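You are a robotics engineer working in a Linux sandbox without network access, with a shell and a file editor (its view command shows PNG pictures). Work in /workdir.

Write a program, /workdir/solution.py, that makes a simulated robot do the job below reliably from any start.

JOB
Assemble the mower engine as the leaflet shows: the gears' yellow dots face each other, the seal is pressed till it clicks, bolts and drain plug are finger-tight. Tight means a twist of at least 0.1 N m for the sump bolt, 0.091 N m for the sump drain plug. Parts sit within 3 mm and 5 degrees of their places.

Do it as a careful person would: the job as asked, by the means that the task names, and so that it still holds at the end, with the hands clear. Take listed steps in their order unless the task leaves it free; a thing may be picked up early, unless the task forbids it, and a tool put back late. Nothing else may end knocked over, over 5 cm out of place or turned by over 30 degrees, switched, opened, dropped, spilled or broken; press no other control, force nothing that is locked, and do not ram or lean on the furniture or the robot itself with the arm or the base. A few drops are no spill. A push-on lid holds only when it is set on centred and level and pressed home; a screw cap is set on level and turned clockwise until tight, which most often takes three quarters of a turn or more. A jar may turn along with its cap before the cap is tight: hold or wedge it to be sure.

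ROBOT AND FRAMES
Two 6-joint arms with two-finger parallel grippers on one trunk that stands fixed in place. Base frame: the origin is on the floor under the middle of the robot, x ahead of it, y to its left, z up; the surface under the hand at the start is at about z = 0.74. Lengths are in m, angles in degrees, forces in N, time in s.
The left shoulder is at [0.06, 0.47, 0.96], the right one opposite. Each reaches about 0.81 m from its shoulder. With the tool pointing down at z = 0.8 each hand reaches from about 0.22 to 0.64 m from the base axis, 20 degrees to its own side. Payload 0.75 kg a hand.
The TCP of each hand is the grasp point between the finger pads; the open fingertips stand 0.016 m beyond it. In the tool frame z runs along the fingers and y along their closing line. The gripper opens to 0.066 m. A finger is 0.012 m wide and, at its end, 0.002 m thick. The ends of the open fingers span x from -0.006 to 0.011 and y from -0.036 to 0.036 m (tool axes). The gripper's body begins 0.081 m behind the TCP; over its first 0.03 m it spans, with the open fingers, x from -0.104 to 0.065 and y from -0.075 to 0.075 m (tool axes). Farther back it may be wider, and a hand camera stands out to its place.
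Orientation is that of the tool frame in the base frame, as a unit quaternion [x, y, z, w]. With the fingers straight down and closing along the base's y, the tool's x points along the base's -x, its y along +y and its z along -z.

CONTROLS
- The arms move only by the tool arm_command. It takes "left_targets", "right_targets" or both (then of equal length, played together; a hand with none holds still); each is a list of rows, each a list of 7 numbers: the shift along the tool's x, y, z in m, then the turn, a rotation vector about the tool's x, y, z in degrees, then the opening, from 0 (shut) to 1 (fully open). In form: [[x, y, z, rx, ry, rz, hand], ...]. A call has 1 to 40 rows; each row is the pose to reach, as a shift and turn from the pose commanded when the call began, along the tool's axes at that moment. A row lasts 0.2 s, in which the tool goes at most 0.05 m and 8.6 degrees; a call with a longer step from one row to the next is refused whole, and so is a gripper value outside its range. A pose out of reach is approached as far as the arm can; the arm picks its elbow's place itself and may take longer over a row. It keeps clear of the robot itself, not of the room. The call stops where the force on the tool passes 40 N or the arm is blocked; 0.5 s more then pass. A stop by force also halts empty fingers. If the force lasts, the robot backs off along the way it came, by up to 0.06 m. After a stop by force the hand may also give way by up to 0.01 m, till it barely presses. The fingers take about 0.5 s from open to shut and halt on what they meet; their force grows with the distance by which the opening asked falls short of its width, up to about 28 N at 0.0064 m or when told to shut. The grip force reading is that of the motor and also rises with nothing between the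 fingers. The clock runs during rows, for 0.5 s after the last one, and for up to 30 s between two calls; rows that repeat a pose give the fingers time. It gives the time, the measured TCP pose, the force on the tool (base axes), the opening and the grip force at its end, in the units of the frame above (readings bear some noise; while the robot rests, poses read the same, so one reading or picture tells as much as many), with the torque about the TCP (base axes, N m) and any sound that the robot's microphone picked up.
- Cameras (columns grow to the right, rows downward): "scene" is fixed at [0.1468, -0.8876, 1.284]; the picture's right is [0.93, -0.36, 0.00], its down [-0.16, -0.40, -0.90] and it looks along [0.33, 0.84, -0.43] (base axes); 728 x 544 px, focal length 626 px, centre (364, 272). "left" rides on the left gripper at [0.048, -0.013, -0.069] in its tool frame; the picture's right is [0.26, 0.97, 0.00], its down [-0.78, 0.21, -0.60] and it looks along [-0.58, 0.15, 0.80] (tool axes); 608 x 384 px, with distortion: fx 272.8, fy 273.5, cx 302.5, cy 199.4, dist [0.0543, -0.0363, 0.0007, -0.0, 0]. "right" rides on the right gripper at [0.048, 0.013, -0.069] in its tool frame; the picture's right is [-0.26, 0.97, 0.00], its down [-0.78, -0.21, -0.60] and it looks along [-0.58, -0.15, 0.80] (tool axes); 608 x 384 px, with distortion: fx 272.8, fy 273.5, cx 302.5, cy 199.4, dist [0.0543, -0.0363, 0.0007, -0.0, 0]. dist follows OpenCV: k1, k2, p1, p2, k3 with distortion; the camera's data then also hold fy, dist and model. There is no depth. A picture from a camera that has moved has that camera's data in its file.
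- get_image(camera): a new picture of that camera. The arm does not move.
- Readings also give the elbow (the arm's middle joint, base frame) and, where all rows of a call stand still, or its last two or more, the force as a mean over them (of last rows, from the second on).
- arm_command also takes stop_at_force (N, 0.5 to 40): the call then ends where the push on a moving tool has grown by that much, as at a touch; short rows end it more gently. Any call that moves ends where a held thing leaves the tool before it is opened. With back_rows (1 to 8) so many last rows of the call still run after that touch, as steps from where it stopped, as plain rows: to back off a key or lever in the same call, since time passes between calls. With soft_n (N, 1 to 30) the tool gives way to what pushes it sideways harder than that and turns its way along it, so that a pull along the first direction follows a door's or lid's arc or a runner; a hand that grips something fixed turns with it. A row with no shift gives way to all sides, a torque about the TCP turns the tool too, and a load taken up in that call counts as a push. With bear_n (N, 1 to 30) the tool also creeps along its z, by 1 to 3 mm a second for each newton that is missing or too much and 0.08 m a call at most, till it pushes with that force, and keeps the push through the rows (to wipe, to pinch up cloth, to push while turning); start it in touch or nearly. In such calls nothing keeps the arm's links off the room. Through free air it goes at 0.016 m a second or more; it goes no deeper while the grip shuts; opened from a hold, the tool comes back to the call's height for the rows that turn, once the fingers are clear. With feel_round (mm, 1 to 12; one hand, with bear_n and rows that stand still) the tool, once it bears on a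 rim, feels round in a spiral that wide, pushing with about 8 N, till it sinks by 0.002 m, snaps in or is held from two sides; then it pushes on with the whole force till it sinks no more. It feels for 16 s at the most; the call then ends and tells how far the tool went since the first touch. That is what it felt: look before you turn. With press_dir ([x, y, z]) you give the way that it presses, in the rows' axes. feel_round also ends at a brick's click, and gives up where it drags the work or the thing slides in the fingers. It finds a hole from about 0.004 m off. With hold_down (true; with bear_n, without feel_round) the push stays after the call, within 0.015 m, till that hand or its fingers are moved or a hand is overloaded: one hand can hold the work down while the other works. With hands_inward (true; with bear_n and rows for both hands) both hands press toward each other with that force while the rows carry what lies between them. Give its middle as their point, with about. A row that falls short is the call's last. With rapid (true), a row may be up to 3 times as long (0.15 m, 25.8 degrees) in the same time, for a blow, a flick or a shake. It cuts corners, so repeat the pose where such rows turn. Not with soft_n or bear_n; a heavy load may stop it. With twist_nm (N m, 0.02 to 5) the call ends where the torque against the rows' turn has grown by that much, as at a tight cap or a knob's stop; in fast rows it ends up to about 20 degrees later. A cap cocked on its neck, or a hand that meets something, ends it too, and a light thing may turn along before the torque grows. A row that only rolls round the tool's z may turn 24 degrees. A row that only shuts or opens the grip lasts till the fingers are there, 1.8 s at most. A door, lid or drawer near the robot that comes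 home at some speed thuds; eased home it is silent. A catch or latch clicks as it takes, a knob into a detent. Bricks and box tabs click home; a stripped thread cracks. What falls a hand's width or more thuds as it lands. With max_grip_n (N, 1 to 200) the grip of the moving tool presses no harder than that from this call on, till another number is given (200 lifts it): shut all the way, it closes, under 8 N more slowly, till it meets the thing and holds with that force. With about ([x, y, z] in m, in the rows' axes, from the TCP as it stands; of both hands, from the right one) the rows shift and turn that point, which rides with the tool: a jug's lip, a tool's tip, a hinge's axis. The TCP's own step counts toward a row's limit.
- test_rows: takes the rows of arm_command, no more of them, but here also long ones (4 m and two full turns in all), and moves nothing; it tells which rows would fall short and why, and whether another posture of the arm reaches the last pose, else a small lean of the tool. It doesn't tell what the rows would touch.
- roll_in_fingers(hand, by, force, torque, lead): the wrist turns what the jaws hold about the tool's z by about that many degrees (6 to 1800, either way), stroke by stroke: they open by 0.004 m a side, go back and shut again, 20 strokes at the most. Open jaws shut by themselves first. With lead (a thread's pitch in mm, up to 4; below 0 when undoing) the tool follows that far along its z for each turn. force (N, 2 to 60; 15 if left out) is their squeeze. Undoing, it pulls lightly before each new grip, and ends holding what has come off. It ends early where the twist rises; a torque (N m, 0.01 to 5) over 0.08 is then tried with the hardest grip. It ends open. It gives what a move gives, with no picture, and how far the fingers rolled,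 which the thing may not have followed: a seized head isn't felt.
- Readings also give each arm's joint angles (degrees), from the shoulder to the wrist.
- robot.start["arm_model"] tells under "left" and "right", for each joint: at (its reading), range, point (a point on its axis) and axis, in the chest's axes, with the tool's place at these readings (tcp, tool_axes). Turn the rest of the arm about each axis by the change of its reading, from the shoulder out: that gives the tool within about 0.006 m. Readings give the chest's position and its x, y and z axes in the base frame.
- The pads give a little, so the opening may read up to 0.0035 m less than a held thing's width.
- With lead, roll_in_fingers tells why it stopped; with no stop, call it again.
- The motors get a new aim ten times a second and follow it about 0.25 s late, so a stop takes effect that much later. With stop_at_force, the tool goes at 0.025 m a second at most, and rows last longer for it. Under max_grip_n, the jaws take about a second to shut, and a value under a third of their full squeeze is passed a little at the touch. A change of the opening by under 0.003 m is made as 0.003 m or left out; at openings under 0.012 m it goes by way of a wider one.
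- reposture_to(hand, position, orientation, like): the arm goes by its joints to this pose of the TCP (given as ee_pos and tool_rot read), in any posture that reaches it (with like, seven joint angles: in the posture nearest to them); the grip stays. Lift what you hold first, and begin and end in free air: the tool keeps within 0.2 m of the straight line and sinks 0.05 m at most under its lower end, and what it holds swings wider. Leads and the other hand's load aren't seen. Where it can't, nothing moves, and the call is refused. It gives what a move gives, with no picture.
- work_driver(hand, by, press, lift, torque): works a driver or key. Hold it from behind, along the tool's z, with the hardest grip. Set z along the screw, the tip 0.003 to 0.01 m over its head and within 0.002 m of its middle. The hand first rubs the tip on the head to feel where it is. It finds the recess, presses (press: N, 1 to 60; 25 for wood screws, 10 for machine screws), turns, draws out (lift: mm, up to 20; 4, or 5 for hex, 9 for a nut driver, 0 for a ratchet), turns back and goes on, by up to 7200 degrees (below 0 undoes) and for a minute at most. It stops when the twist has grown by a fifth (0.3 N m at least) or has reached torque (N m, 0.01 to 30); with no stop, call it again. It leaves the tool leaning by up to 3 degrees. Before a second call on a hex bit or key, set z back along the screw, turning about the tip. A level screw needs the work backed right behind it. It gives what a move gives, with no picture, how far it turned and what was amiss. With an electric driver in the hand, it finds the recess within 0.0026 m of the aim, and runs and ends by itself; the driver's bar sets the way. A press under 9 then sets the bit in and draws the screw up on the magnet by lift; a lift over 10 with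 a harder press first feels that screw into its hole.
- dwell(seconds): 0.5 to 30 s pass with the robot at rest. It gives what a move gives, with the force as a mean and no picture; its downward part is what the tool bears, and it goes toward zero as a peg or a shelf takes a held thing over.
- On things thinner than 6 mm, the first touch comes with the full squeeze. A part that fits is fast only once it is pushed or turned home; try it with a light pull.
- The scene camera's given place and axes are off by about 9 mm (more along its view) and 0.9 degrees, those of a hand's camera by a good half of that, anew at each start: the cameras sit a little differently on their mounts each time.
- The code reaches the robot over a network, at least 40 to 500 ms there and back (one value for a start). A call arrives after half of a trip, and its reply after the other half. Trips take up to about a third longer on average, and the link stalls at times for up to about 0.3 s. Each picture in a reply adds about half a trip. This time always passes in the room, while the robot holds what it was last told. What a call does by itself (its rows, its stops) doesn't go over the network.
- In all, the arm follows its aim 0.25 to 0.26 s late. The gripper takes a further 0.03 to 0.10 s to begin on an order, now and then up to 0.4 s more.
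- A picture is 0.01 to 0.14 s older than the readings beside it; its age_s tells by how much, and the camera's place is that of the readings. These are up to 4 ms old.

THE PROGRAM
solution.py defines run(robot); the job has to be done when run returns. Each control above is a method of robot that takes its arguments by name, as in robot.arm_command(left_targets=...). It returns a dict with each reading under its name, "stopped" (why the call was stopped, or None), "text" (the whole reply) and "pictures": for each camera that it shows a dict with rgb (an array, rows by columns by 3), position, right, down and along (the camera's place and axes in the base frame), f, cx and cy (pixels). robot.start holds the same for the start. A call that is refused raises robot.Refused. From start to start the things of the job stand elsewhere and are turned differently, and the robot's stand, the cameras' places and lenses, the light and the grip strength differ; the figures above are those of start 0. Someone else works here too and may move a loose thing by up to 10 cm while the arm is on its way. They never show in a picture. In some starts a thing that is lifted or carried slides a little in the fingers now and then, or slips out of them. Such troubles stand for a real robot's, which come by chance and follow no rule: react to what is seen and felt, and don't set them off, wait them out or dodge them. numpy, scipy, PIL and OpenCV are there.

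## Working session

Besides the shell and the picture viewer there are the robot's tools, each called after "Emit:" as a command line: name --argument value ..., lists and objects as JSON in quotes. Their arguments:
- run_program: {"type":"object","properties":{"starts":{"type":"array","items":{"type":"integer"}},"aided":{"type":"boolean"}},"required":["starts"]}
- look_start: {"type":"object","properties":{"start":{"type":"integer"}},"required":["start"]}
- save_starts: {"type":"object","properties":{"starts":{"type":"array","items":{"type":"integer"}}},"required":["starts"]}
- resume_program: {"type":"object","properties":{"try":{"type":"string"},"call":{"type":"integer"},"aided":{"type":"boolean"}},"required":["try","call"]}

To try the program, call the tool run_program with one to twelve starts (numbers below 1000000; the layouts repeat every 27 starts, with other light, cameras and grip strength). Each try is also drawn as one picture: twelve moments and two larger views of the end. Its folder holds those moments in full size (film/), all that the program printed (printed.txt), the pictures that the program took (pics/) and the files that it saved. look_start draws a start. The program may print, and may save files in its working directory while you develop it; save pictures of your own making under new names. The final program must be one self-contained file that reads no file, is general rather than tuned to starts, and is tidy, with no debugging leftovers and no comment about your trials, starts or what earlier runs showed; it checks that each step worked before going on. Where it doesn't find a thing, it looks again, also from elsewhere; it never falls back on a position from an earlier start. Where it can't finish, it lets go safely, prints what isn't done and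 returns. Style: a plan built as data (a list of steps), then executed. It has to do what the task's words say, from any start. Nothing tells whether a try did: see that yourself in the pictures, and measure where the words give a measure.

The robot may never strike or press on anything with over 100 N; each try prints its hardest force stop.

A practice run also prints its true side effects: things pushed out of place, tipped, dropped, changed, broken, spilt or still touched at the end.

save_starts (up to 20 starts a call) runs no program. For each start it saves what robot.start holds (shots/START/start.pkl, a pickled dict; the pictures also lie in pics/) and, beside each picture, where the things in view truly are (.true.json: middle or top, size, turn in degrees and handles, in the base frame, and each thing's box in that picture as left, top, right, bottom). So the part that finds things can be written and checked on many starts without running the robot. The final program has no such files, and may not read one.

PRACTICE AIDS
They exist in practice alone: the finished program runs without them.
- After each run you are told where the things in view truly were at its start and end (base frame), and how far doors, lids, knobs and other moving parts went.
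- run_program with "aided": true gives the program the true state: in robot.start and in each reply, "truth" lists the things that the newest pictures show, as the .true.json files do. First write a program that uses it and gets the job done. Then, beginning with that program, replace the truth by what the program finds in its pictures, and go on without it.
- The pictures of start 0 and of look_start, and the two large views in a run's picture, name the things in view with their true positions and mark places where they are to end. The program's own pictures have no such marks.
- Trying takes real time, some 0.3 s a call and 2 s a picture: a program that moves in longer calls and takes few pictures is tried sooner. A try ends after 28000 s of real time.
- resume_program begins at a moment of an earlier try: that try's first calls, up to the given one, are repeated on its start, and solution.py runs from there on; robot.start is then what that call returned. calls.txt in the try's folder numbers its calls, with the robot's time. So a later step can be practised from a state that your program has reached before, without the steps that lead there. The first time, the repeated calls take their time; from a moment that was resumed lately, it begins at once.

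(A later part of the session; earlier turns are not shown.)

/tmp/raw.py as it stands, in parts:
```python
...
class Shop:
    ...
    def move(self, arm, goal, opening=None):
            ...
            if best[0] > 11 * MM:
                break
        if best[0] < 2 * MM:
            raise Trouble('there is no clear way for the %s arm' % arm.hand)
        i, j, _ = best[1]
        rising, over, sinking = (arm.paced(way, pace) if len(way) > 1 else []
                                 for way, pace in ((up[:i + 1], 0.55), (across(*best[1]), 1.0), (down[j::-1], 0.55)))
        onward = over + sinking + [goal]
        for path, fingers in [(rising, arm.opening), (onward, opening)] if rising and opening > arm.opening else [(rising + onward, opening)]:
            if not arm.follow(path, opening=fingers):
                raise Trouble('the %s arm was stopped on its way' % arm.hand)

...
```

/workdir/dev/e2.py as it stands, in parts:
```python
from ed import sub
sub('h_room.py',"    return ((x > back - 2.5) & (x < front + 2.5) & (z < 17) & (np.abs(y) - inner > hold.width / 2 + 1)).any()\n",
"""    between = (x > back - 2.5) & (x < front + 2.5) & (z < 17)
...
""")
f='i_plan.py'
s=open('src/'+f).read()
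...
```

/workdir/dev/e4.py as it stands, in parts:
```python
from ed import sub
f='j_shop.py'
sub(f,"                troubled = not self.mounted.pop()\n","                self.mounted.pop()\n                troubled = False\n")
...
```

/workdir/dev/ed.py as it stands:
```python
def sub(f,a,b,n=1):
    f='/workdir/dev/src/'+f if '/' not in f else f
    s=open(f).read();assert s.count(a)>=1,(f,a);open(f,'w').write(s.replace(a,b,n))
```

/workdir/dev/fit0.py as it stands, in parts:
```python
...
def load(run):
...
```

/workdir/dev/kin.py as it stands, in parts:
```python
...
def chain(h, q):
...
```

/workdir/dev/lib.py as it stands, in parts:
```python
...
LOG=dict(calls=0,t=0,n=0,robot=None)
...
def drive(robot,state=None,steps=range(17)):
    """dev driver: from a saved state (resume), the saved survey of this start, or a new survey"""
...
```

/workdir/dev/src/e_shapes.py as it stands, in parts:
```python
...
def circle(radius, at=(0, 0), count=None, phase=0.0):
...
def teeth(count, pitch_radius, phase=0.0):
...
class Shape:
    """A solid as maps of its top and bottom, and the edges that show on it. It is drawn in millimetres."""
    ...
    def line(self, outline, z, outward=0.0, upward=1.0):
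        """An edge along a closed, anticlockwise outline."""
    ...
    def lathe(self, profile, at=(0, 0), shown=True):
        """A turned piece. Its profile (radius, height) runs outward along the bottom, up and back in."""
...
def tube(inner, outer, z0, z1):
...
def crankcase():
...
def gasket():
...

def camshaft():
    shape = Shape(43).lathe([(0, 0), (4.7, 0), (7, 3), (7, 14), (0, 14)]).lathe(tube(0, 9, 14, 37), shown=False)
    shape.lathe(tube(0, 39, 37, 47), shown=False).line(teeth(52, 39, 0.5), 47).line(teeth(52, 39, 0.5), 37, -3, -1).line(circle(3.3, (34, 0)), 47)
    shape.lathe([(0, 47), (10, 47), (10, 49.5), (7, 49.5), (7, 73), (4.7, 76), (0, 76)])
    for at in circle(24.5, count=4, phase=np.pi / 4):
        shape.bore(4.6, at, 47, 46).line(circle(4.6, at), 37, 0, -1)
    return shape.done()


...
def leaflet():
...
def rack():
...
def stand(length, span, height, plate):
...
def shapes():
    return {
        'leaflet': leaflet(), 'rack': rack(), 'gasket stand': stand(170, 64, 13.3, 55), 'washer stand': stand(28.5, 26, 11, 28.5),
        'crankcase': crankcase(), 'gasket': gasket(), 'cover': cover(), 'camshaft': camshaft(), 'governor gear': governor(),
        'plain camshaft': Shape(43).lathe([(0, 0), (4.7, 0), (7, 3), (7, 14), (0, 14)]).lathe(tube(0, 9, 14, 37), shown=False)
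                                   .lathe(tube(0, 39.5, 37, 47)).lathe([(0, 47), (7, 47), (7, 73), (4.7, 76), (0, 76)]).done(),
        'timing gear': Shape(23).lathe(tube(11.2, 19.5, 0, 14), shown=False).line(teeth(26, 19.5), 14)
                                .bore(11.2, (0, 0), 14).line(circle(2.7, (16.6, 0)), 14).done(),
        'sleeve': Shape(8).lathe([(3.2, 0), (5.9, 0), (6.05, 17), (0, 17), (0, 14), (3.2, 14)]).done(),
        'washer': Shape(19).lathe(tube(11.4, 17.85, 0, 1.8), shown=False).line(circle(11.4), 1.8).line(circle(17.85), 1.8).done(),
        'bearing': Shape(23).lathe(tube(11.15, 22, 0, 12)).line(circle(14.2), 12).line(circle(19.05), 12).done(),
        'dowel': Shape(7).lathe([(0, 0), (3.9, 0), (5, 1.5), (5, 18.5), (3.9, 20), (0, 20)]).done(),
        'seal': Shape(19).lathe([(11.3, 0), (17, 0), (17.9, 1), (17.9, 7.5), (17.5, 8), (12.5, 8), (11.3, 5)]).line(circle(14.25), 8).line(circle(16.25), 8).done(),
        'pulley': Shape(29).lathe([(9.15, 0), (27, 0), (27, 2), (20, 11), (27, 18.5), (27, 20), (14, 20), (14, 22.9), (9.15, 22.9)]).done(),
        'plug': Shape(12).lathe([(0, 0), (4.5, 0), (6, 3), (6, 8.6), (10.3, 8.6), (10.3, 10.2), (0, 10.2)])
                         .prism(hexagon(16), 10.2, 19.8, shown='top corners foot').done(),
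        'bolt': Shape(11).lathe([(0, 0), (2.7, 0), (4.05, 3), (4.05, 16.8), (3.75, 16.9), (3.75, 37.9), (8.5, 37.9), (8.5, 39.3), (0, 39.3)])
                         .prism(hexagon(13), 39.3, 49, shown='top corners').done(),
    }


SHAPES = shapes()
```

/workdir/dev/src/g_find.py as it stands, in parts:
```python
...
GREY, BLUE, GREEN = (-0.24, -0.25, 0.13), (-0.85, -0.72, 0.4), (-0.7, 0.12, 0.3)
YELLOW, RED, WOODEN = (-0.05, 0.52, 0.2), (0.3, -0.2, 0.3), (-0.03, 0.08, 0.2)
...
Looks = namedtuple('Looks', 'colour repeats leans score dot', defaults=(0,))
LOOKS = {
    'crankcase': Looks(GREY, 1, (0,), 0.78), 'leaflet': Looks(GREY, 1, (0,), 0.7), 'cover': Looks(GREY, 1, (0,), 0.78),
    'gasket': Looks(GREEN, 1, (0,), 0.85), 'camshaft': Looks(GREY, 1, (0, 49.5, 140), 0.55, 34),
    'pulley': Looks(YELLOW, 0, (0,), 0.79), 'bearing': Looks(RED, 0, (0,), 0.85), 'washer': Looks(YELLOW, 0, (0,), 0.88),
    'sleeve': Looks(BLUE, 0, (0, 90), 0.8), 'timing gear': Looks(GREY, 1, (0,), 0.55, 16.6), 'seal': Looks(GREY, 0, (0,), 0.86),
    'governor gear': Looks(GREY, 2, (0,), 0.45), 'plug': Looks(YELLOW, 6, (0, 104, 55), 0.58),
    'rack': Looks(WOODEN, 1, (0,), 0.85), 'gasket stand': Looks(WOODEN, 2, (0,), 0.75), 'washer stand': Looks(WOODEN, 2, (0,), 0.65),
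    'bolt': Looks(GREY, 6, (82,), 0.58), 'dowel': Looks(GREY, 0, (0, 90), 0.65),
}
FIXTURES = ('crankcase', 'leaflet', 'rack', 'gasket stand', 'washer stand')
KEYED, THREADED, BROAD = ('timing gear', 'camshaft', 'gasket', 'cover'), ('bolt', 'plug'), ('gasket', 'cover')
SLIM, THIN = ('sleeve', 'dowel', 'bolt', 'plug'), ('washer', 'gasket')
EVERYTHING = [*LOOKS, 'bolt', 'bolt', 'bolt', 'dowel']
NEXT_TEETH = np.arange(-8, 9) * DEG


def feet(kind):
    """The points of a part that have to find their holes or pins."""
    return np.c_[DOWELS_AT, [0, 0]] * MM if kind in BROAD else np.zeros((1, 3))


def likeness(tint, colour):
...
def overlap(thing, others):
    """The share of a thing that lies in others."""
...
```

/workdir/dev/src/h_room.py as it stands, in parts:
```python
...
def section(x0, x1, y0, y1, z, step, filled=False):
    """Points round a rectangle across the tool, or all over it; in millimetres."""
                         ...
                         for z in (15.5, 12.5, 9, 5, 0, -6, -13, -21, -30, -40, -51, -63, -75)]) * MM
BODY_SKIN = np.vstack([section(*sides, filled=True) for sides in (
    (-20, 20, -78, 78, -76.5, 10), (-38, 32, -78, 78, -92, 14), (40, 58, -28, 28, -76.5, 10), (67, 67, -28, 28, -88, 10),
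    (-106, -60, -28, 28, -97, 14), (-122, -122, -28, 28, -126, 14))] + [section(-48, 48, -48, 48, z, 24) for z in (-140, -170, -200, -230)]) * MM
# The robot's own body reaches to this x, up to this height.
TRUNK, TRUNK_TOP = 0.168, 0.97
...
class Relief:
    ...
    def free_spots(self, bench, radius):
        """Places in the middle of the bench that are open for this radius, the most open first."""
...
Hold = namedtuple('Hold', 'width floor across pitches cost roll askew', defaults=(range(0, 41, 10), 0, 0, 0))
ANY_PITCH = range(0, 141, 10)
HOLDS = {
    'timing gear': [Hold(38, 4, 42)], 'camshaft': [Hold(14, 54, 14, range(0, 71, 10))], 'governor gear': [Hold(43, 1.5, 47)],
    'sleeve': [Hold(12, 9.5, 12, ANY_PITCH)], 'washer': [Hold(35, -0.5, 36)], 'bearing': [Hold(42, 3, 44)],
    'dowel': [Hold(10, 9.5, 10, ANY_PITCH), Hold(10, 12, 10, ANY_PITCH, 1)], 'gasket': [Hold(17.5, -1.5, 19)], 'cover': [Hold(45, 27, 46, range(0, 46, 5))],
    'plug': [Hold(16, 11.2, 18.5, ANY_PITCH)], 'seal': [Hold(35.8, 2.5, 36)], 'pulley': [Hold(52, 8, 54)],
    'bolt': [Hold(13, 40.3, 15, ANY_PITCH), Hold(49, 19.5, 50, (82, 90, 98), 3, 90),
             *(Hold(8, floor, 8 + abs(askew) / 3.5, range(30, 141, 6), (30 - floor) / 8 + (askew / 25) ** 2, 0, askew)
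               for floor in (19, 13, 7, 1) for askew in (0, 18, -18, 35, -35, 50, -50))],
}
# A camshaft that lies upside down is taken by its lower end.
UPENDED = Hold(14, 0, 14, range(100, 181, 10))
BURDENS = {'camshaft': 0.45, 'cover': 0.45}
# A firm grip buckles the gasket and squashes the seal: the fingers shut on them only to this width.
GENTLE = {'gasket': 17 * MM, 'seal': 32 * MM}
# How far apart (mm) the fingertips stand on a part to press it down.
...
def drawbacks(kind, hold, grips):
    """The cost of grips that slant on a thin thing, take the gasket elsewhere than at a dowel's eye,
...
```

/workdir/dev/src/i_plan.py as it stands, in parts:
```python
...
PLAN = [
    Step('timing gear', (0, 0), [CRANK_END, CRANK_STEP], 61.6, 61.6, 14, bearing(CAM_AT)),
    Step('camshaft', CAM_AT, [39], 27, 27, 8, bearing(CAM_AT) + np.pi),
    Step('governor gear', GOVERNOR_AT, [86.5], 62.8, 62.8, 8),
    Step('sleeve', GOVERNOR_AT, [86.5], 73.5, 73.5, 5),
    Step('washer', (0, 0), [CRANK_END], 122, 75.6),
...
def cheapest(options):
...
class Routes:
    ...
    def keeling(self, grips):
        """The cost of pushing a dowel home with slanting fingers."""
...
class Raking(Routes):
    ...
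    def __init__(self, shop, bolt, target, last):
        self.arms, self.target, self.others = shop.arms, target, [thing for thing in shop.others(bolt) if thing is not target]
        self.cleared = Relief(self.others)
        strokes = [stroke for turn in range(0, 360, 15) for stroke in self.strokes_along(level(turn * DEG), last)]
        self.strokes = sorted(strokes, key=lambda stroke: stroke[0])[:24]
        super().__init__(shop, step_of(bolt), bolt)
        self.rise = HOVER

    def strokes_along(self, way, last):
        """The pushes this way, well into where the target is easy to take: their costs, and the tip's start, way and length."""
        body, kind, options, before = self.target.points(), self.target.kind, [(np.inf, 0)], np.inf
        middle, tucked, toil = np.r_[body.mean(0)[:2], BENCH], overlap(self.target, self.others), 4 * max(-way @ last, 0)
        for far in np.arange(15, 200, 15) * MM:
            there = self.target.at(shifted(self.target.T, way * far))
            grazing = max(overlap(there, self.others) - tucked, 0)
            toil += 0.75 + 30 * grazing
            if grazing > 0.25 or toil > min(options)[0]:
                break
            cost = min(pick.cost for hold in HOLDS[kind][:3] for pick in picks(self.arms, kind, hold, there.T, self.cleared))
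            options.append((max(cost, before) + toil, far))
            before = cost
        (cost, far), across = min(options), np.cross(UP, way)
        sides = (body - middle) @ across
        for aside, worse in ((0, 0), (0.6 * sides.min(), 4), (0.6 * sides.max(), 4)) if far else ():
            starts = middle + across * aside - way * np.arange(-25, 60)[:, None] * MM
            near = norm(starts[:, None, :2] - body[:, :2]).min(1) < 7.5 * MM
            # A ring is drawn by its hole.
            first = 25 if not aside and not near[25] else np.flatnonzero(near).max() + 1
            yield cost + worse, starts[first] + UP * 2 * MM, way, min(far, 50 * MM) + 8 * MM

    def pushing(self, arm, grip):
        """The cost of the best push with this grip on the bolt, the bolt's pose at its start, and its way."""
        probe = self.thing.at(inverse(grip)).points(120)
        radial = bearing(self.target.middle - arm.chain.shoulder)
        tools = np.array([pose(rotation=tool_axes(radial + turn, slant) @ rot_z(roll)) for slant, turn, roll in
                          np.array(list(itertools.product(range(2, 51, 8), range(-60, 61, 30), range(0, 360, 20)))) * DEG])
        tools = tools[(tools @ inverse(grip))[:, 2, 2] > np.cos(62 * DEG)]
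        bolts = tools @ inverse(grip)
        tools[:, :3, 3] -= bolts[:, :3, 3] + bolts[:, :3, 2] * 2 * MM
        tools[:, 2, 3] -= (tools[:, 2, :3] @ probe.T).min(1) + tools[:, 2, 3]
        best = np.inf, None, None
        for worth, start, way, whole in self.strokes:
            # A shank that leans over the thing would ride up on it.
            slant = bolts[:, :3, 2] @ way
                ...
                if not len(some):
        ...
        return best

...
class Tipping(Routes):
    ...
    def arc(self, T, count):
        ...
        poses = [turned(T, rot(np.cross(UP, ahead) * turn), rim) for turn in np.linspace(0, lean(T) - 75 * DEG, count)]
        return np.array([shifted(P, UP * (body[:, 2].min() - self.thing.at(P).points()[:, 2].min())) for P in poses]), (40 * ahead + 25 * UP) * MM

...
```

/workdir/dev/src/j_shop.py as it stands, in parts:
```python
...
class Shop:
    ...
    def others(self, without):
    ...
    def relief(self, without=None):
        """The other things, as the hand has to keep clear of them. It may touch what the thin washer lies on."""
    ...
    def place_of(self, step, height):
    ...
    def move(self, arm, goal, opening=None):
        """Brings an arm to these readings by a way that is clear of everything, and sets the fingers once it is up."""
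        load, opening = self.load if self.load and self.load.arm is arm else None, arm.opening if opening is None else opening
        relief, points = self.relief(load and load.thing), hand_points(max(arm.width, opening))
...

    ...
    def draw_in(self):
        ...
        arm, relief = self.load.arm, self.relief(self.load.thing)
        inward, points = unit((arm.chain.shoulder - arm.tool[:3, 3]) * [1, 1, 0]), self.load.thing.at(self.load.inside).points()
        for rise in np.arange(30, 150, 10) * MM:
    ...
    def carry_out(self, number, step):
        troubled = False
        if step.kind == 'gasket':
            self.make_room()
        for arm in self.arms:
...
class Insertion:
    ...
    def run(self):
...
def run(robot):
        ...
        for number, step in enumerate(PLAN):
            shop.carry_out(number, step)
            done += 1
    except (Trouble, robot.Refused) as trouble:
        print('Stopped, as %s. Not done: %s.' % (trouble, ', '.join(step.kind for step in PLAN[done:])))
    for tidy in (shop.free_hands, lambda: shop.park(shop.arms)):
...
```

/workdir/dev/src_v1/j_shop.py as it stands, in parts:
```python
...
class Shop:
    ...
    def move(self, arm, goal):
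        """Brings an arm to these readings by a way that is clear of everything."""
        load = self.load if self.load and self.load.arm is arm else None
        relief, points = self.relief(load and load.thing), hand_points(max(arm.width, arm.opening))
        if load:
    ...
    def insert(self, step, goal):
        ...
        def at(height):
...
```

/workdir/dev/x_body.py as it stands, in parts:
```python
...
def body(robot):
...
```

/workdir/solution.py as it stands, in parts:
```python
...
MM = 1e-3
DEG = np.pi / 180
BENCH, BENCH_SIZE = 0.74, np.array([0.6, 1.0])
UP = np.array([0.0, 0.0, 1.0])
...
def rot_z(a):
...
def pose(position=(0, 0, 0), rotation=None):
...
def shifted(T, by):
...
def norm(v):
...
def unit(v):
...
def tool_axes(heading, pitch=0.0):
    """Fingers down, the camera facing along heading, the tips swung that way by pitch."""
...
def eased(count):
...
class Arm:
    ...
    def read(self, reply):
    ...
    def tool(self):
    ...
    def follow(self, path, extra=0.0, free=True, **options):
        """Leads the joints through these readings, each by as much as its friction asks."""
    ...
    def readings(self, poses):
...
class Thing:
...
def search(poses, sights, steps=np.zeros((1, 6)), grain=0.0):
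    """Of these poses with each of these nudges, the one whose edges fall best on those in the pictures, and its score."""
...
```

```bash
cd /workdir/dev; python - <<'E'
from ed import sub
sub('j_shop.py',"""        for path, fingers in [(rising, arm.opening), (onward, opening)] if rising and opening > arm.opening else [(rising + onward, opening)]:
""","""        opens = rising and opening > arm.opening
        for path, fingers in [(rising, arm.opening), (onward, opening)] if opens else [(rising + onward, opening)]:
""")
E
time python build.py; diff /tmp/raw.py ../solution.py | grep '^>' | cut -c3-
```

```text
2690 lines; longest 120
                         np.arccos(np.clip(M[..., 0, 0], -1, 1)),
                         self.side * np.arctan2(M[..., 0, 1], M[..., 0, 2])], -1)
            between = (corners[:, None, None]
                       + (corners[None] - corners[:, None])[:, :, None] * np.linspace(0, 1, 7)[:, None])
            inside &= self.hidden[np.clip(v + 0.5, 0, rows - 1).astype(int),
                                  np.clip(u + 0.5, 0, cols - 1).astype(int)] == 0
            slope = np.array([gap(model, v.arm.camera_pose(v.q, v.arm.errors + 1e-4 * e))
                              for e in np.eye(each)]).T * 1e4
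        return max(norm(way[:3]) / 0.042, norm(way[3:]) / ((18 if rolls_only else 7.5) * DEG),
                   np.abs(a - b).max() / (18 * DEG), 1e-6)
        return [q for a, b in zip([self.aim, *aims], aims)
                for q in np.linspace(a, b, int(self.rows_between(a, b) / 1.1) + 2)[1:]]
        return list(np.array([np.interp(np.cumsum(speeds) / speeds.sum() * rows[-1], rows, joint)
                              for joint in np.transpose(way)]).T)
            steady = (higher is not None and np.abs(higher - rungs[-1]).max() < 12 * DEG
                      and higher[2] > min(rungs[-1][2], 28 * DEG))
        """Leans on what lies under the tool, harder whenever it sinks no more, till the tool is down at this
        pose, strays or clicks."""
                if (not ran or norm(gap(T, self.tool)[:2]) > stray or self.clicks > clicks
                    or self.force[2] > max(most + 5, 31)):
                    q[free] += np.linalg.solve((kept @ self.chain.jacobian(q))[:, free],
                                               kept @ gap(self.tool_pose(q), goal))
        """Shuts the fingers softly. Once they are on their way it asks for more, but too little to move them,
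        so that the motor adds no force."""
        self.cloud = np.vstack([np.c_[self.grid[solid], (self.bottom + t * (self.top - self.bottom))[solid]]
                                for t in layers]) * MM
        return tuple(np.clip((points[..., k] + self.reach) / self.CELL + 0.5, 0, len(self.top) - 1).astype(int)
                     for k in (0, 1))
    shape = (flange(0, 24.7, False, 'top foot').lathe(tube(0, 10, 24.7, 32.6), CAM_AT)
             .lathe(tube(0, 11.3, 24.7, 30.3), PLUG_AT))
    shape.lathe(tube(0, 39, 37, 47), shown=False).line(teeth(52, 39, 0.5), 47).line(teeth(52, 39, 0.5), 37, -3,
                                                                                    -1).line(circle(3.3, (34, 0)), 47)
    shape = (Shape(132).prism(box(-37.5, 37.5, -128, 128), 0, 16)
             .prism(box(5.5, 37.5, -33, 128), 16, 32).bore(7.5, (0, -94.5), 16, 5))
        'leaflet': leaflet(), 'rack': rack(), 'gasket stand': stand(170, 64, 13.3, 55),
        'washer stand': stand(28.5, 26, 11, 28.5),
        'crankcase': crankcase(), 'gasket': gasket(), 'cover': cover(), 'camshaft': camshaft(),
        'governor gear': governor(),
        'plain camshaft': Shape(43).lathe([(0, 0), (4.7, 0), (7, 3), (7, 14), (0, 14)])
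        .lathe(tube(0, 9, 14, 37), shown=False)
                                   .lathe(tube(0, 39.5, 37, 47))
                                   .lathe([(0, 47), (7, 47), (7, 73), (4.7, 76), (0, 76)]).done(),
        'washer': Shape(19).lathe(tube(11.4, 17.85, 0, 1.8), shown=False)
        .line(circle(11.4), 1.8).line(circle(17.85), 1.8).done(),
        'seal': Shape(19).lathe([(11.3, 0), (17, 0), (17.9, 1), (17.9, 7.5), (17.5, 8), (12.5, 8), (11.3, 5)])
        .line(circle(14.25), 8).line(circle(16.25), 8).done(),
        'pulley': Shape(29).lathe([(9.15, 0), (27, 0), (27, 2), (20, 11), (27, 18.5),
                                   (27, 20), (14, 20), (14, 22.9), (9.15, 22.9)]).done(),
        'bolt': Shape(11).lathe([(0, 0), (2.7, 0), (4.05, 3), (4.05, 16.8), (3.75, 16.9),
                                 (3.75, 37.9), (8.5, 37.9), (8.5, 39.3), (0, 39.3)])
        edges, blend = ((thing.shape.silhouette, self.GREENNESS) if thing.kind == 'gasket'
                        else (thing.shape.outline, self.BLEND))
        across = np.maximum(a * normal[..., 0] ** 2 + 2 * b * normal[..., 0] * normal[..., 1]
                            + c * normal[..., 1] ** 2, 0)
    """Of these poses with each of these nudges, the one whose edges fall best on those in the pictures, and its
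    score."""
    'pulley': Looks(YELLOW, 0, (0,), 0.79), 'bearing': Looks(RED, 0, (0,), 0.85),
    'washer': Looks(YELLOW, 0, (0,), 0.88),
    'sleeve': Looks(BLUE, 0, (0, 90), 0.8), 'timing gear': Looks(GREY, 1, (0,), 0.55, 16.6),
    'seal': Looks(GREY, 0, (0,), 0.86),
    'rack': Looks(WOODEN, 1, (0,), 0.85), 'gasket stand': Looks(WOODEN, 2, (0,), 0.75),
    'washer stand': Looks(WOODEN, 2, (0,), 0.65),
            options.append((score.max(),
                            corners + self.corner + np.array(np.unravel_index(score.argmax(), score.shape)) * 2 * MM))
        mask = cv2.fillConvexPoly(np.zeros(self.shape, np.uint8),
                                  cv2.convexHull(self.cells(outline)[:, ::-1].copy()), 1)
            first, last = (np.clip((view.eye[:2] + k * over - self.corner) / MM, 0, self.shape).astype(int)
                           for k in (-1.3, 1.3))
        terms = [(likeness(layer[..., 2:], colour) * (colour is not WOODEN),
                  inside / inside.sum() - 0.8 * around / around.sum()),
        return mask * sum(cv2.filter2D(image * mask, -1, kernel, borderType=cv2.BORDER_CONSTANT)
                          for image, kernel in terms)
            turns = np.arange(0, 2 * np.pi / (1 if tilt else looks.repeats),
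                              np.clip(4 * MM / size, 2.5 * DEG, 15 * DEG))
    """Turns a gear's pose so that its dot lies on the spot that is brighter and yellower than both its sides;
    also says by how much."""
    return search([thing.T], sights)[1] / looks.score * min(1.0,
                                                            0.3 + colour / (0.7 if looks.colour is not RED else 0.5))
            tilts = [turned(T, rot(level(way * DEG) * tilt * DEG), seen.middle)
                     for way in range(0, 360, 30) for tilt in (8, 16)]
            seen.T = refine(search([T, *tilts], sights, steps, grain)[0], sights,
                            freedom((1.5, 1.5, 2), (6, 6, 0)), (5, 3, 2, 1.5))
        plain.T, _ = max((search([T], sightings(plain.at(T), views, others, 25 * MM, 4), lattice(reach, grain), grain)
                          for T in poses),
        for guess in itertools.islice(plan.guesses(kind, tilt * DEG, known),
                                      count + (3 if size > 80 * MM else 12 if size > 20 * MM else 20)):
                if (overlap(thing, known + found) < 0.3
                    and not any(other.surrounds(thing.middle) for other in known + found)):
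    return Thing('gasket stand',
                 pose([*carry(gasket.T, [3 * MM, -25 * MM, 0])[:2], BENCH], rot_z(bearing(gasket.T[:, 0]))))
    (-20, 20, -78, 78, -76.5, 10), (-38, 32, -78, 78, -92, 14), (40, 58, -28, 28, -76.5, 10),
    (67, 67, -28, 28, -88, 10),
    (-106, -60, -28, 28, -97, 14), (-122, -122, -28, 28, -126, 14))] + [section(-48, 48, -48, 48, z, 24)
                                                                        for z in (-140, -170, -200, -230)]) * MM
        return tuple(np.clip((points[..., k] - self.CORNER[k]) / MM + 0.5, 0, self.SIZE[k] - 1).astype(int)
                     for k in (0, 1))
        places = np.array(list(itertools.product(np.arange(0.26, 0.62 + radius, 0.01),
                                                 np.arange(-0.4 - 2 * radius, 0.4 + 2 * radius, 0.01))))
    'timing gear': [Hold(38, 4, 42)], 'camshaft': [Hold(14, 54, 14, range(0, 71, 10))],
    'governor gear': [Hold(43, 1.5, 47)],
    'dowel': [Hold(10, 9.5, 10, ANY_PITCH), Hold(10, 12, 10, ANY_PITCH, 1)],
    'gasket': [Hold(17.5, -1.5, 19)], 'cover': [Hold(45, 27, 46, range(0, 46, 5))],
PRESSING = {'timing gear': 27, 'sleeve': 0, 'washer': 27, 'bearing': 27, 'dowel': 0,
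            'cover': 39, 'seal': 27, 'pulley': 22}
                          (np.maximum(15 * DEG - leeway, 0) / (7 * DEG)) ** 2 + 3 * strain
                          + 4 * np.exp(-off_trunk / (8 * MM)), np.inf)
        cost += 5 * np.exp(-norm(tools[:, :3, 3] - mishap[:3, 3]) / (100 * MM)
                           - ((tools - mishap)[:, :3, :3] ** 2).sum((1, 2)))
    """Where and facing which way the fingers may take a kind. The cover swings unless its boss is held by two
    of its twelve flats."""
        table.append(sites @ pose(UP * (hold.floor - lowest) * MM,
                                  axes @ rot_z((hold.roll + hold.askew) * DEG)) @ pose(-pad * MM))
    costs = awkwardness(arm, T @ table.reshape(-1, 4, 4), rise, relief,
                        hold.across * MM + 2 * spare, BURDENS.get(kind, 0))
        self.spots = self.relief.free_spots(shop.bench, min(norm(thing.shape.cloud - thing.shape.cloud.mean(0)).max()
                                                            + 6 * MM, 80 * MM))
        costs = (grip_costs(arm, self.kind, self.hold, self.goal, self.rise, self.relief, 1.5 * MM)
                 + self.keeling(grips(self.kind, self.hold)))
        return cheapest(zip(costs + (drawbacks(self.kind, hold, grip) + self.keeling(grip)
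                                     if hold == self.hold else np.inf), goals))
                down = awkwardness(arm, shifted(T, UP * 2.5 * MM)[None] @ grip, HOVER,
                                   self.relief, (hold.across + 6) * MM, self.burden)[0]
        self.arms, self.target, self.others = (shop.arms, target,
                                               [thing for thing in shop.others(bolt) if thing is not target])
        """The pushes this way, well into where the target is easy to take: their costs, and the tip's start,
        way and length."""
        middle, tucked, toil = (np.r_[body.mean(0)[:2], BENCH], overlap(self.target, self.others),
                                4 * max(-way @ last, 0))
            cost = min(pick.cost for hold in HOLDS[kind][:3]
                       for pick in picks(self.arms, kind, hold, there.T, self.cleared))
                          np.array(list(itertools.product(range(2, 51, 8), range(-60, 61, 30),
                                                          range(0, 360, 20)))) * DEG])
                here = (awkwardness(arm, poses, HOVER, relief, self.hold.width * MM)
                        + np.where(room > 0.5 * MM, 8 * np.exp(-room / MM), np.inf))
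        return (np.array([shifted(P, UP * (body[:, 2].min() - self.thing.at(P).points()[:, 2].min())) for P in poses]),
                (40 * ahead + 25 * UP) * MM)
            costs = np.max([awkwardness(arm, P @ table, HOVER, relief, 26 * MM)
                            for P in (*poses, shifted(poses[-1], back))], axis=0)
        """Looks how the thing lies in the fingers; under this share of its usual score, also whether it has
        slid or swung."""
        if (self.thing.kind in SLIM
            and (self.doubtful or self.score < 0.5 or norm(gap(before, self.inside)[:3]) > 1.5 * MM)):
        load, opening = (self.load if self.load and self.load.arm is arm else None,
                         arm.opening if opening is None else opening)
        inward, points = (unit((arm.chain.shoulder - arm.tool[:3, 3]) * [1, 1, 0]),
                          self.load.thing.at(self.load.inside).points())
        """Brings a point of a hand over a point, as upright as it reaches and with one finger up a slope;
        returns the arm and its pose down there."""
        stances = ([(0, turn) for turn in range(-150, 151, 15)]
                   + list(itertools.product(range(2, 33, 2), (0, -15, 15, -30, 30))))
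            sweep = np.array([spun(tool, side * stroke_for(tool) / 2)
                              for side in (np.linspace(-1, 1, 7) if rolling else (0,))])
        _, opening = cheapest((awkwardness(arm, thing.T @ pick.grip[None], HOVER, relief, w)[0] - w / (8 * MM), w)
                              for w in widths)
        """Makes one stroke with the bolt in the hand, and looks where the thing has got to; returns the
        stroke's way."""
        """Rakes at a thing, or else clears a neighbour away, or else the thing itself; says whether any of it
        could be done."""
        near = [other for other in self.loose if other.kind not in BROAD
                and 0 < norm(other.middle - thing.middle) < 0.12]
        closed, troubled = [Thing(step.kind, self.place_of(step, step.seat))
                            for step in PLAN if step.kind in ('cover', 'bolt')], False
            pick, routes = min(((routes.best_pick(detour), routes) for routes in options),
                               key=lambda option: option[0].cost)
        """Sets the fingertips on a thing that is so much higher than a point; returns the arm and its pose at
        the point."""
        arm.poise(shifted(tool, UP * proud), point + UP * proud, slacks(0.7, 1.5, 1, 3),
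                  (10 if thing.kind == 'seal' else 6) * MM)
                arm.bear(turned(shifted(home, UP * (arm.tool[2, 3] - home[2, 3])),
                                rot(home[:3, 2] * turn), carry(arm.tool, TIP)), -UP * 12)
        arm, tool = self.touch(eyes[k] + unit(eyes[1 - k] - eyes[k]) * 8.5 * MM + UP * thing.shape.high[2],
                               0.0, 0.0, HOVER, thing)
        arm.follow(arm.readings([shifted(tool, by)
                                 for by in [way * t - UP * 4 * MM * (1 - t) for t in eased(8)] + ring]), free=False)
real	0m1.685s
user	0m1.649s
sys	0m0.020s
```

```bash
cd /workdir/dev; cp -r src src_073; python - <<'E'
from ed import sub
sub('e_shapes.py',"""    shape = Shape(43).lathe([(0, 0), (4.7, 0), (7, 3), (7, 14), (0, 14)]).lathe(tube(0, 9, 14, 37), shown=False)
    shape.lathe(tube(0, 39, 37, 47), shown=False).line(teeth(52, 39, 0.5), 47).line(teeth(52, 39, 0.5), 37, -3, -1).line(circle(3.3, (34, 0)), 47)
""","""    shape = camshaft_stem().lathe(tube(0, 39, 37, 47), shown=False)
    shape.line(teeth(52, 39, 0.5), 47).line(teeth(52, 39, 0.5), 37, -3, -1).line(circle(3.3, (34, 0)), 47)
""")
sub('e_shapes.py',"def camshaft():","""def camshaft_stem():
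    return Shape(43).lathe([(0, 0), (4.7, 0), (7, 3), (7, 14), (0, 14)]).lathe(tube(0, 9, 14, 37), shown=False)


def camshaft():""")
sub('e_shapes.py',"""Shape(43).lathe([(0, 0), (4.7, 0), (7, 3), (7, 14), (0, 14)]).lathe(tube(0, 9, 14, 37), shown=False)
                                   .lathe(tube(0, 39.5, 37, 47)).lathe([""","""camshaft_stem().lathe(tube(0, 39.5, 37, 47))
                                         .lathe([""")
sub('e_shapes.py',"""        'leaflet': leaflet(), 'rack': rack(), 'gasket stand': stand(170, 64, 13.3, 55), 'washer stand': stand(28.5, 26, 11, 28.5),
        'crankcase': crankcase(), 'gasket': gasket(),""","""        'crankcase': crankcase(), 'leaflet': leaflet(), 'rack': rack(),
        'gasket stand': stand(170, 64, 13.3, 55), 'washer stand': stand(28.5, 26, 11, 28.5),
        'gasket': gasket(),""")
sub('e_shapes.py',"shown=False).line(circle(11.4), 1.8)","shown=False)\n                           .line(circle(11.4), 1.8)")
sub('e_shapes.py',"(11.3, 5)]).line(circle(14.25), 8)","(11.3, 5)])\n                         .line(circle(14.25), 8)")
sub('g_find.py',"""    return search([thing.T], sights)[1] / looks.score * min(1.0, 0.3 + colour / (0.7 if looks.colour is not RED else 0.5))""",
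"""    edges = search([thing.T], sights)[1] / looks.score
    return edges * min(1.0, 0.3 + colour / (0.7 if looks.colour is not RED else 0.5))""")
s=open('src/g_find.py').read();a=s.index("LOOKS = {");b=s.index("FIXTURES =")
s=s[:a]+"""LOOKS = {
    'crankcase': Looks(GREY, 1, (0,), 0.78),
    'leaflet': Looks(GREY, 1, (0,), 0.7),
    'cover': Looks(GREY, 1, (0,), 0.78),
    'gasket': Looks(GREEN, 1, (0,), 0.85),
    'camshaft': Looks(GREY, 1, (0, 49.5, 140), 0.55, 34),
    'pulley': Looks(YELLOW, 0, (0,), 0.79),
    'bearing': Looks(RED, 0, (0,), 0.85),
    'washer': Looks(YELLOW, 0, (0,), 0.88),
    'sleeve': Looks(BLUE, 0, (0, 90), 0.8),
    'timing gear': Looks(GREY, 1, (0,), 0.55, 16.6),
    'seal': Looks(GREY, 0, (0,), 0.86),
    'governor gear': Looks(GREY, 2, (0,), 0.45),
    'plug': Looks(YELLOW, 6, (0, 104, 55), 0.58),
    'rack': Looks(WOODEN, 1, (0,), 0.85),
    'gasket stand': Looks(WOODEN, 2, (0,), 0.75),
    'washer stand': Looks(WOODEN, 2, (0,), 0.65),
    'bolt': Looks(GREY, 6, (82,), 0.58),
    'dowel': Looks(GREY, 0, (0, 90), 0.65),
}
"""+s[b:];open('src/g_find.py','w').write(s)
s=open('src/h_room.py').read();a=s.index("BODY_SKIN =");b=s.index("# The robot's own body")
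s=s[:a]+"""BODY_SKIN = np.vstack([*(section(*sides, filled=True) for sides in (
    (-20, 20, -78, 78, -76.5, 10), (-38, 32, -78, 78, -92, 14), (40, 58, -28, 28, -76.5, 10),
    (67, 67, -28, 28, -88, 10), (-106, -60, -28, 28, -97, 14), (-122, -122, -28, 28, -126, 14))),
    *(section(-48, 48, -48, 48, z, 24) for z in (-140, -170, -200, -230))]) * MM
"""+s[b:]
a=s.index("HOLDS = {");b=s.index("    'bolt': [Hold(13")
s=s[:a]+"""HOLDS = {
    'timing gear': [Hold(38, 4, 42)],
    'camshaft': [Hold(14, 54, 14, range(0, 71, 10))],
    'governor gear': [Hold(43, 1.5, 47)],
    'sleeve': [Hold(12, 9.5, 12, ANY_PITCH)],
    'washer': [Hold(35, -0.5, 36)],
    'bearing': [Hold(42, 3, 44)],
    'dowel': [Hold(10, 9.5, 10, ANY_PITCH), Hold(10, 12, 10, ANY_PITCH, 1)],
    'gasket': [Hold(17.5, -1.5, 19)],
    'cover': [Hold(45, 27, 46, range(0, 46, 5))],
    'plug': [Hold(16, 11.2, 18.5, ANY_PITCH)],
    'seal': [Hold(35.8, 2.5, 36)],
    'pulley': [Hold(52, 8, 54)],
"""+s[b:];open('src/h_room.py','w').write(s)
sub('h_room.py',"""        table.append(sites @ pose(UP * (hold.floor - lowest) * MM, axes @ rot_z((hold.roll + hold.askew) * DEG)) @ pose(-pad * MM))""",
"""        rolled = axes @ rot_z((hold.roll + hold.askew) * DEG)
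        table.append(sites @ pose(UP * (hold.floor - lowest) * MM, rolled) @ pose(-pad * MM))""")
sub('i_plan.py',"""        self.spots = self.relief.free_spots(shop.bench, min(norm(thing.shape.cloud - thing.shape.cloud.mean(0)).max() + 6 * MM, 80 * MM))""",
"""        radius = norm(thing.shape.cloud - thing.shape.cloud.mean(0)).max()
        self.spots = self.relief.free_spots(shop.bench, min(radius + 6 * MM, 80 * MM))""")
sub('i_plan.py',"""        return cheapest(zip(costs + (drawbacks(self.kind, hold, grip) + self.keeling(grip) if hold == self.hold else np.inf), goals))""",
"""        own = drawbacks(self.kind, hold, grip) + self.keeling(grip) if hold == self.hold else np.inf
        return cheapest(zip(costs + own, goals))""")
sub('i_plan.py',"""        self.arms, self.target, self.others = shop.arms, target, [thing for thing in shop.others(bolt) if thing is not target]""",
"""        self.arms, self.target = shop.arms, target
        self.others = [thing for thing in shop.others(bolt) if thing is not target]""")
sub('i_plan.py',"""        middle, tucked, toil = np.r_[body.mean(0)[:2], BENCH], overlap(self.target, self.others), 4 * max(-way @ last, 0)""",
"""        middle, tucked = np.r_[body.mean(0)[:2], BENCH], overlap(self.target, self.others)
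        toil = 4 * max(-way @ last, 0)""")
sub('i_plan.py',"""        tools = np.array([pose(rotation=tool_axes(radial + turn, slant) @ rot_z(roll)) for slant, turn, roll in
                          np.array(list(itertools.product(range(2, 51, 8), range(-60, 61, 30), range(0, 360, 20)))) * DEG])""",
"""        stances = np.array(list(itertools.product(range(2, 51, 8), range(-60, 61, 30), range(0, 360, 20)))) * DEG
        tools = np.array([pose(rotation=tool_axes(radial + turn, slant) @ rot_z(roll)) for slant, turn, roll in stances])""")
sub('i_plan.py',"""        return np.array([shifted(P, UP * (body[:, 2].min() - self.thing.at(P).points()[:, 2].min())) for P in poses]), (40 * ahead + 25 * UP) * MM""",
"""        resting = [shifted(P, UP * (body[:, 2].min() - self.thing.at(P).points()[:, 2].min())) for P in poses]
        return np.array(resting), (40 * ahead + 25 * UP) * MM""")
sub('j_shop.py',"""        load, opening = self.load if self.load and self.load.arm is arm else None, arm.opening if opening is None else opening""",
"""        load = self.load if self.load and self.load.arm is arm else None
        opening = arm.opening if opening is None else opening""")
sub('j_shop.py',"""        inward, points = unit((arm.chain.shoulder - arm.tool[:3, 3]) * [1, 1, 0]), self.load.thing.at(self.load.inside).points()""",
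"""        inward = unit((arm.chain.shoulder - arm.tool[:3, 3]) * [1, 1, 0])
        points = self.load.thing.at(self.load.inside).points()""")
sub('j_shop.py',"""        closed, troubled = [Thing(step.kind, self.place_of(step, step.seat)) for step in PLAN if step.kind in ('cover', 'bolt')], False
""","""        closed = [Thing(step.kind, self.place_of(step, step.seat)) for step in PLAN if step.kind in ('cover', 'bolt')]
        troubled = False
""")
sub('j_shop.py',"""        arm.follow(arm.readings([shifted(tool, by) for by in [way * t - UP * 4 * MM * (1 - t) for t in eased(8)] + ring]), free=False)""",
"""        slide = [way * t - UP * 4 * MM * (1 - t) for t in eased(8)]
        arm.follow(arm.readings([shifted(tool, by) for by in slide + ring]), free=False)""")
sub('j_shop.py',"""                troubled = False
            except Trouble as trouble:
""","""                troubled = False
            except (Trouble, self.robot.Refused, np.linalg.LinAlgError) as trouble:
""")
sub('j_shop.py',"""    except (Trouble, robot.Refused) as trouble:
        print('Stopped""","""    except Exception as trouble:
        print('Stopped""")
E
python build.py; cd ..; python - <<'E'
import ast,builtins,sys
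src=open('solution.py').read();tree=ast.parse(src)
defs={n.name for n in ast.walk(tree) if isinstance(n,(ast.FunctionDef,ast.ClassDef))}
stores={n.id for n in ast.walk(tree) if isinstance(n,ast.Name) and isinstance(n.ctx,ast.Store)}|{a.arg for a in ast.walk(tree) if isinstance(a,ast.arg)}
loads={n.id for n in ast.walk(tree) if isinstance(n,ast.Name) and isinstance(n.ctx,ast.Load)}
attrs={n.attr for n in ast.walk(tree) if isinstance(n,ast.Attribute) and isinstance(n.ctx,ast.Load)}
sattrs={n.attr for n in ast.walk(tree) if isinstance(n,ast.Attribute) and isinstance(n.ctx,ast.Store)}
imps={(a.asname or a.name) for n in ast.walk(tree) if isinstance(n,(ast.Import,ast.ImportFrom)) for a in n.names}
print('undefined',loads-defs-stores-imps-set(dir(builtins)))
print('unused',(defs|imps|stores)-loads-attrs, sattrs-attrs)
for f in ast.walk(tree):
    if isinstance(f,ast.FunctionDef):
        s={n.id for n in ast.walk(f) if isinstance(n,ast.Name) and isinstance(n.ctx,ast.Store)}|{a.arg for a in f.args.args};l={n.id for n in ast.walk(f) if isinstance(n,ast.Name) and isinstance(n.ctx,ast.Load)}
        if s-l-{'_','self'}: print(f.name,s-l-{'_','self'})
sys.path.insert(0,'.');import solution as A,glob,numpy as np
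B={}
for f in sorted(glob.glob('dev/src_073/*.py')): exec(open(f).read(),B)
print(all(np.array_equal(A.SHAPES[k].edges,B['SHAPES'][k].edges) and np.array_equal(A.SHAPES[k].cloud,B['SHAPES'][k].cloud) for k in B['SHAPES']),list(A.LOOKS.items())==list(B['LOOKS'].items()),A.HOLDS==B['HOLDS'],np.array_equal(A.BODY_SKIN,B['BODY_SKIN']))
E
grep -n "#" solution.py | grep -v -- "-----" | cut -c1-150 | wc -l; rm -rf __pycache__
```

```text
2703 lines; longest 120
undefined set()
unused {'scores', 'coax', '_', 'press', 'screw'} {'angle'}
search {'scores'}
outline {'eye'}
True True True True
37
```

```bash
cd /workdir/dev; python - <<'E'
from ed import sub
sub('j_shop.py',"""            shop.carry_out(number, step)
            done += 1
""","""            shop.carry_out(number, step)
            done += 1
            print('The %s is fitted.' % step.kind)
""")
E
cat > build_dev.py <<'E'
"""one file with the logging left in"""
import glob
text=''.join(open(f).read() for f in sorted(glob.glob('/workdir/dev/src/*.py')))
lib=open('/workdir/dev/lib.py').read().split('\n')
lib=[l for l in lib[1:] if not l.startswith(('for _f','    exec(compile','sys.path','from mont'))]
open('/workdir/solution.py','w').write("import os; os.environ['OMP_NUM_THREADS']=os.environ['OPENBLAS_NUM_THREADS']='1'\n"+text+'\n'+'\n'.join(lib)+"\ndef run(robot):\n    LOG['cap']=2600;drive(robot)\n")
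E
python build_dev.py; rm -rf src_073; cp -r src src_074; cd ..; python -c "import solution" && rm -rf __pycache__; df -h /workdir | tail -1; free -m | head -2
```

```text
/dev/vda        252G   17G   65G  21% /
               total        used        free      shared  buff/cache   available
Mem:            3984         434        3248          13         557        3549
```

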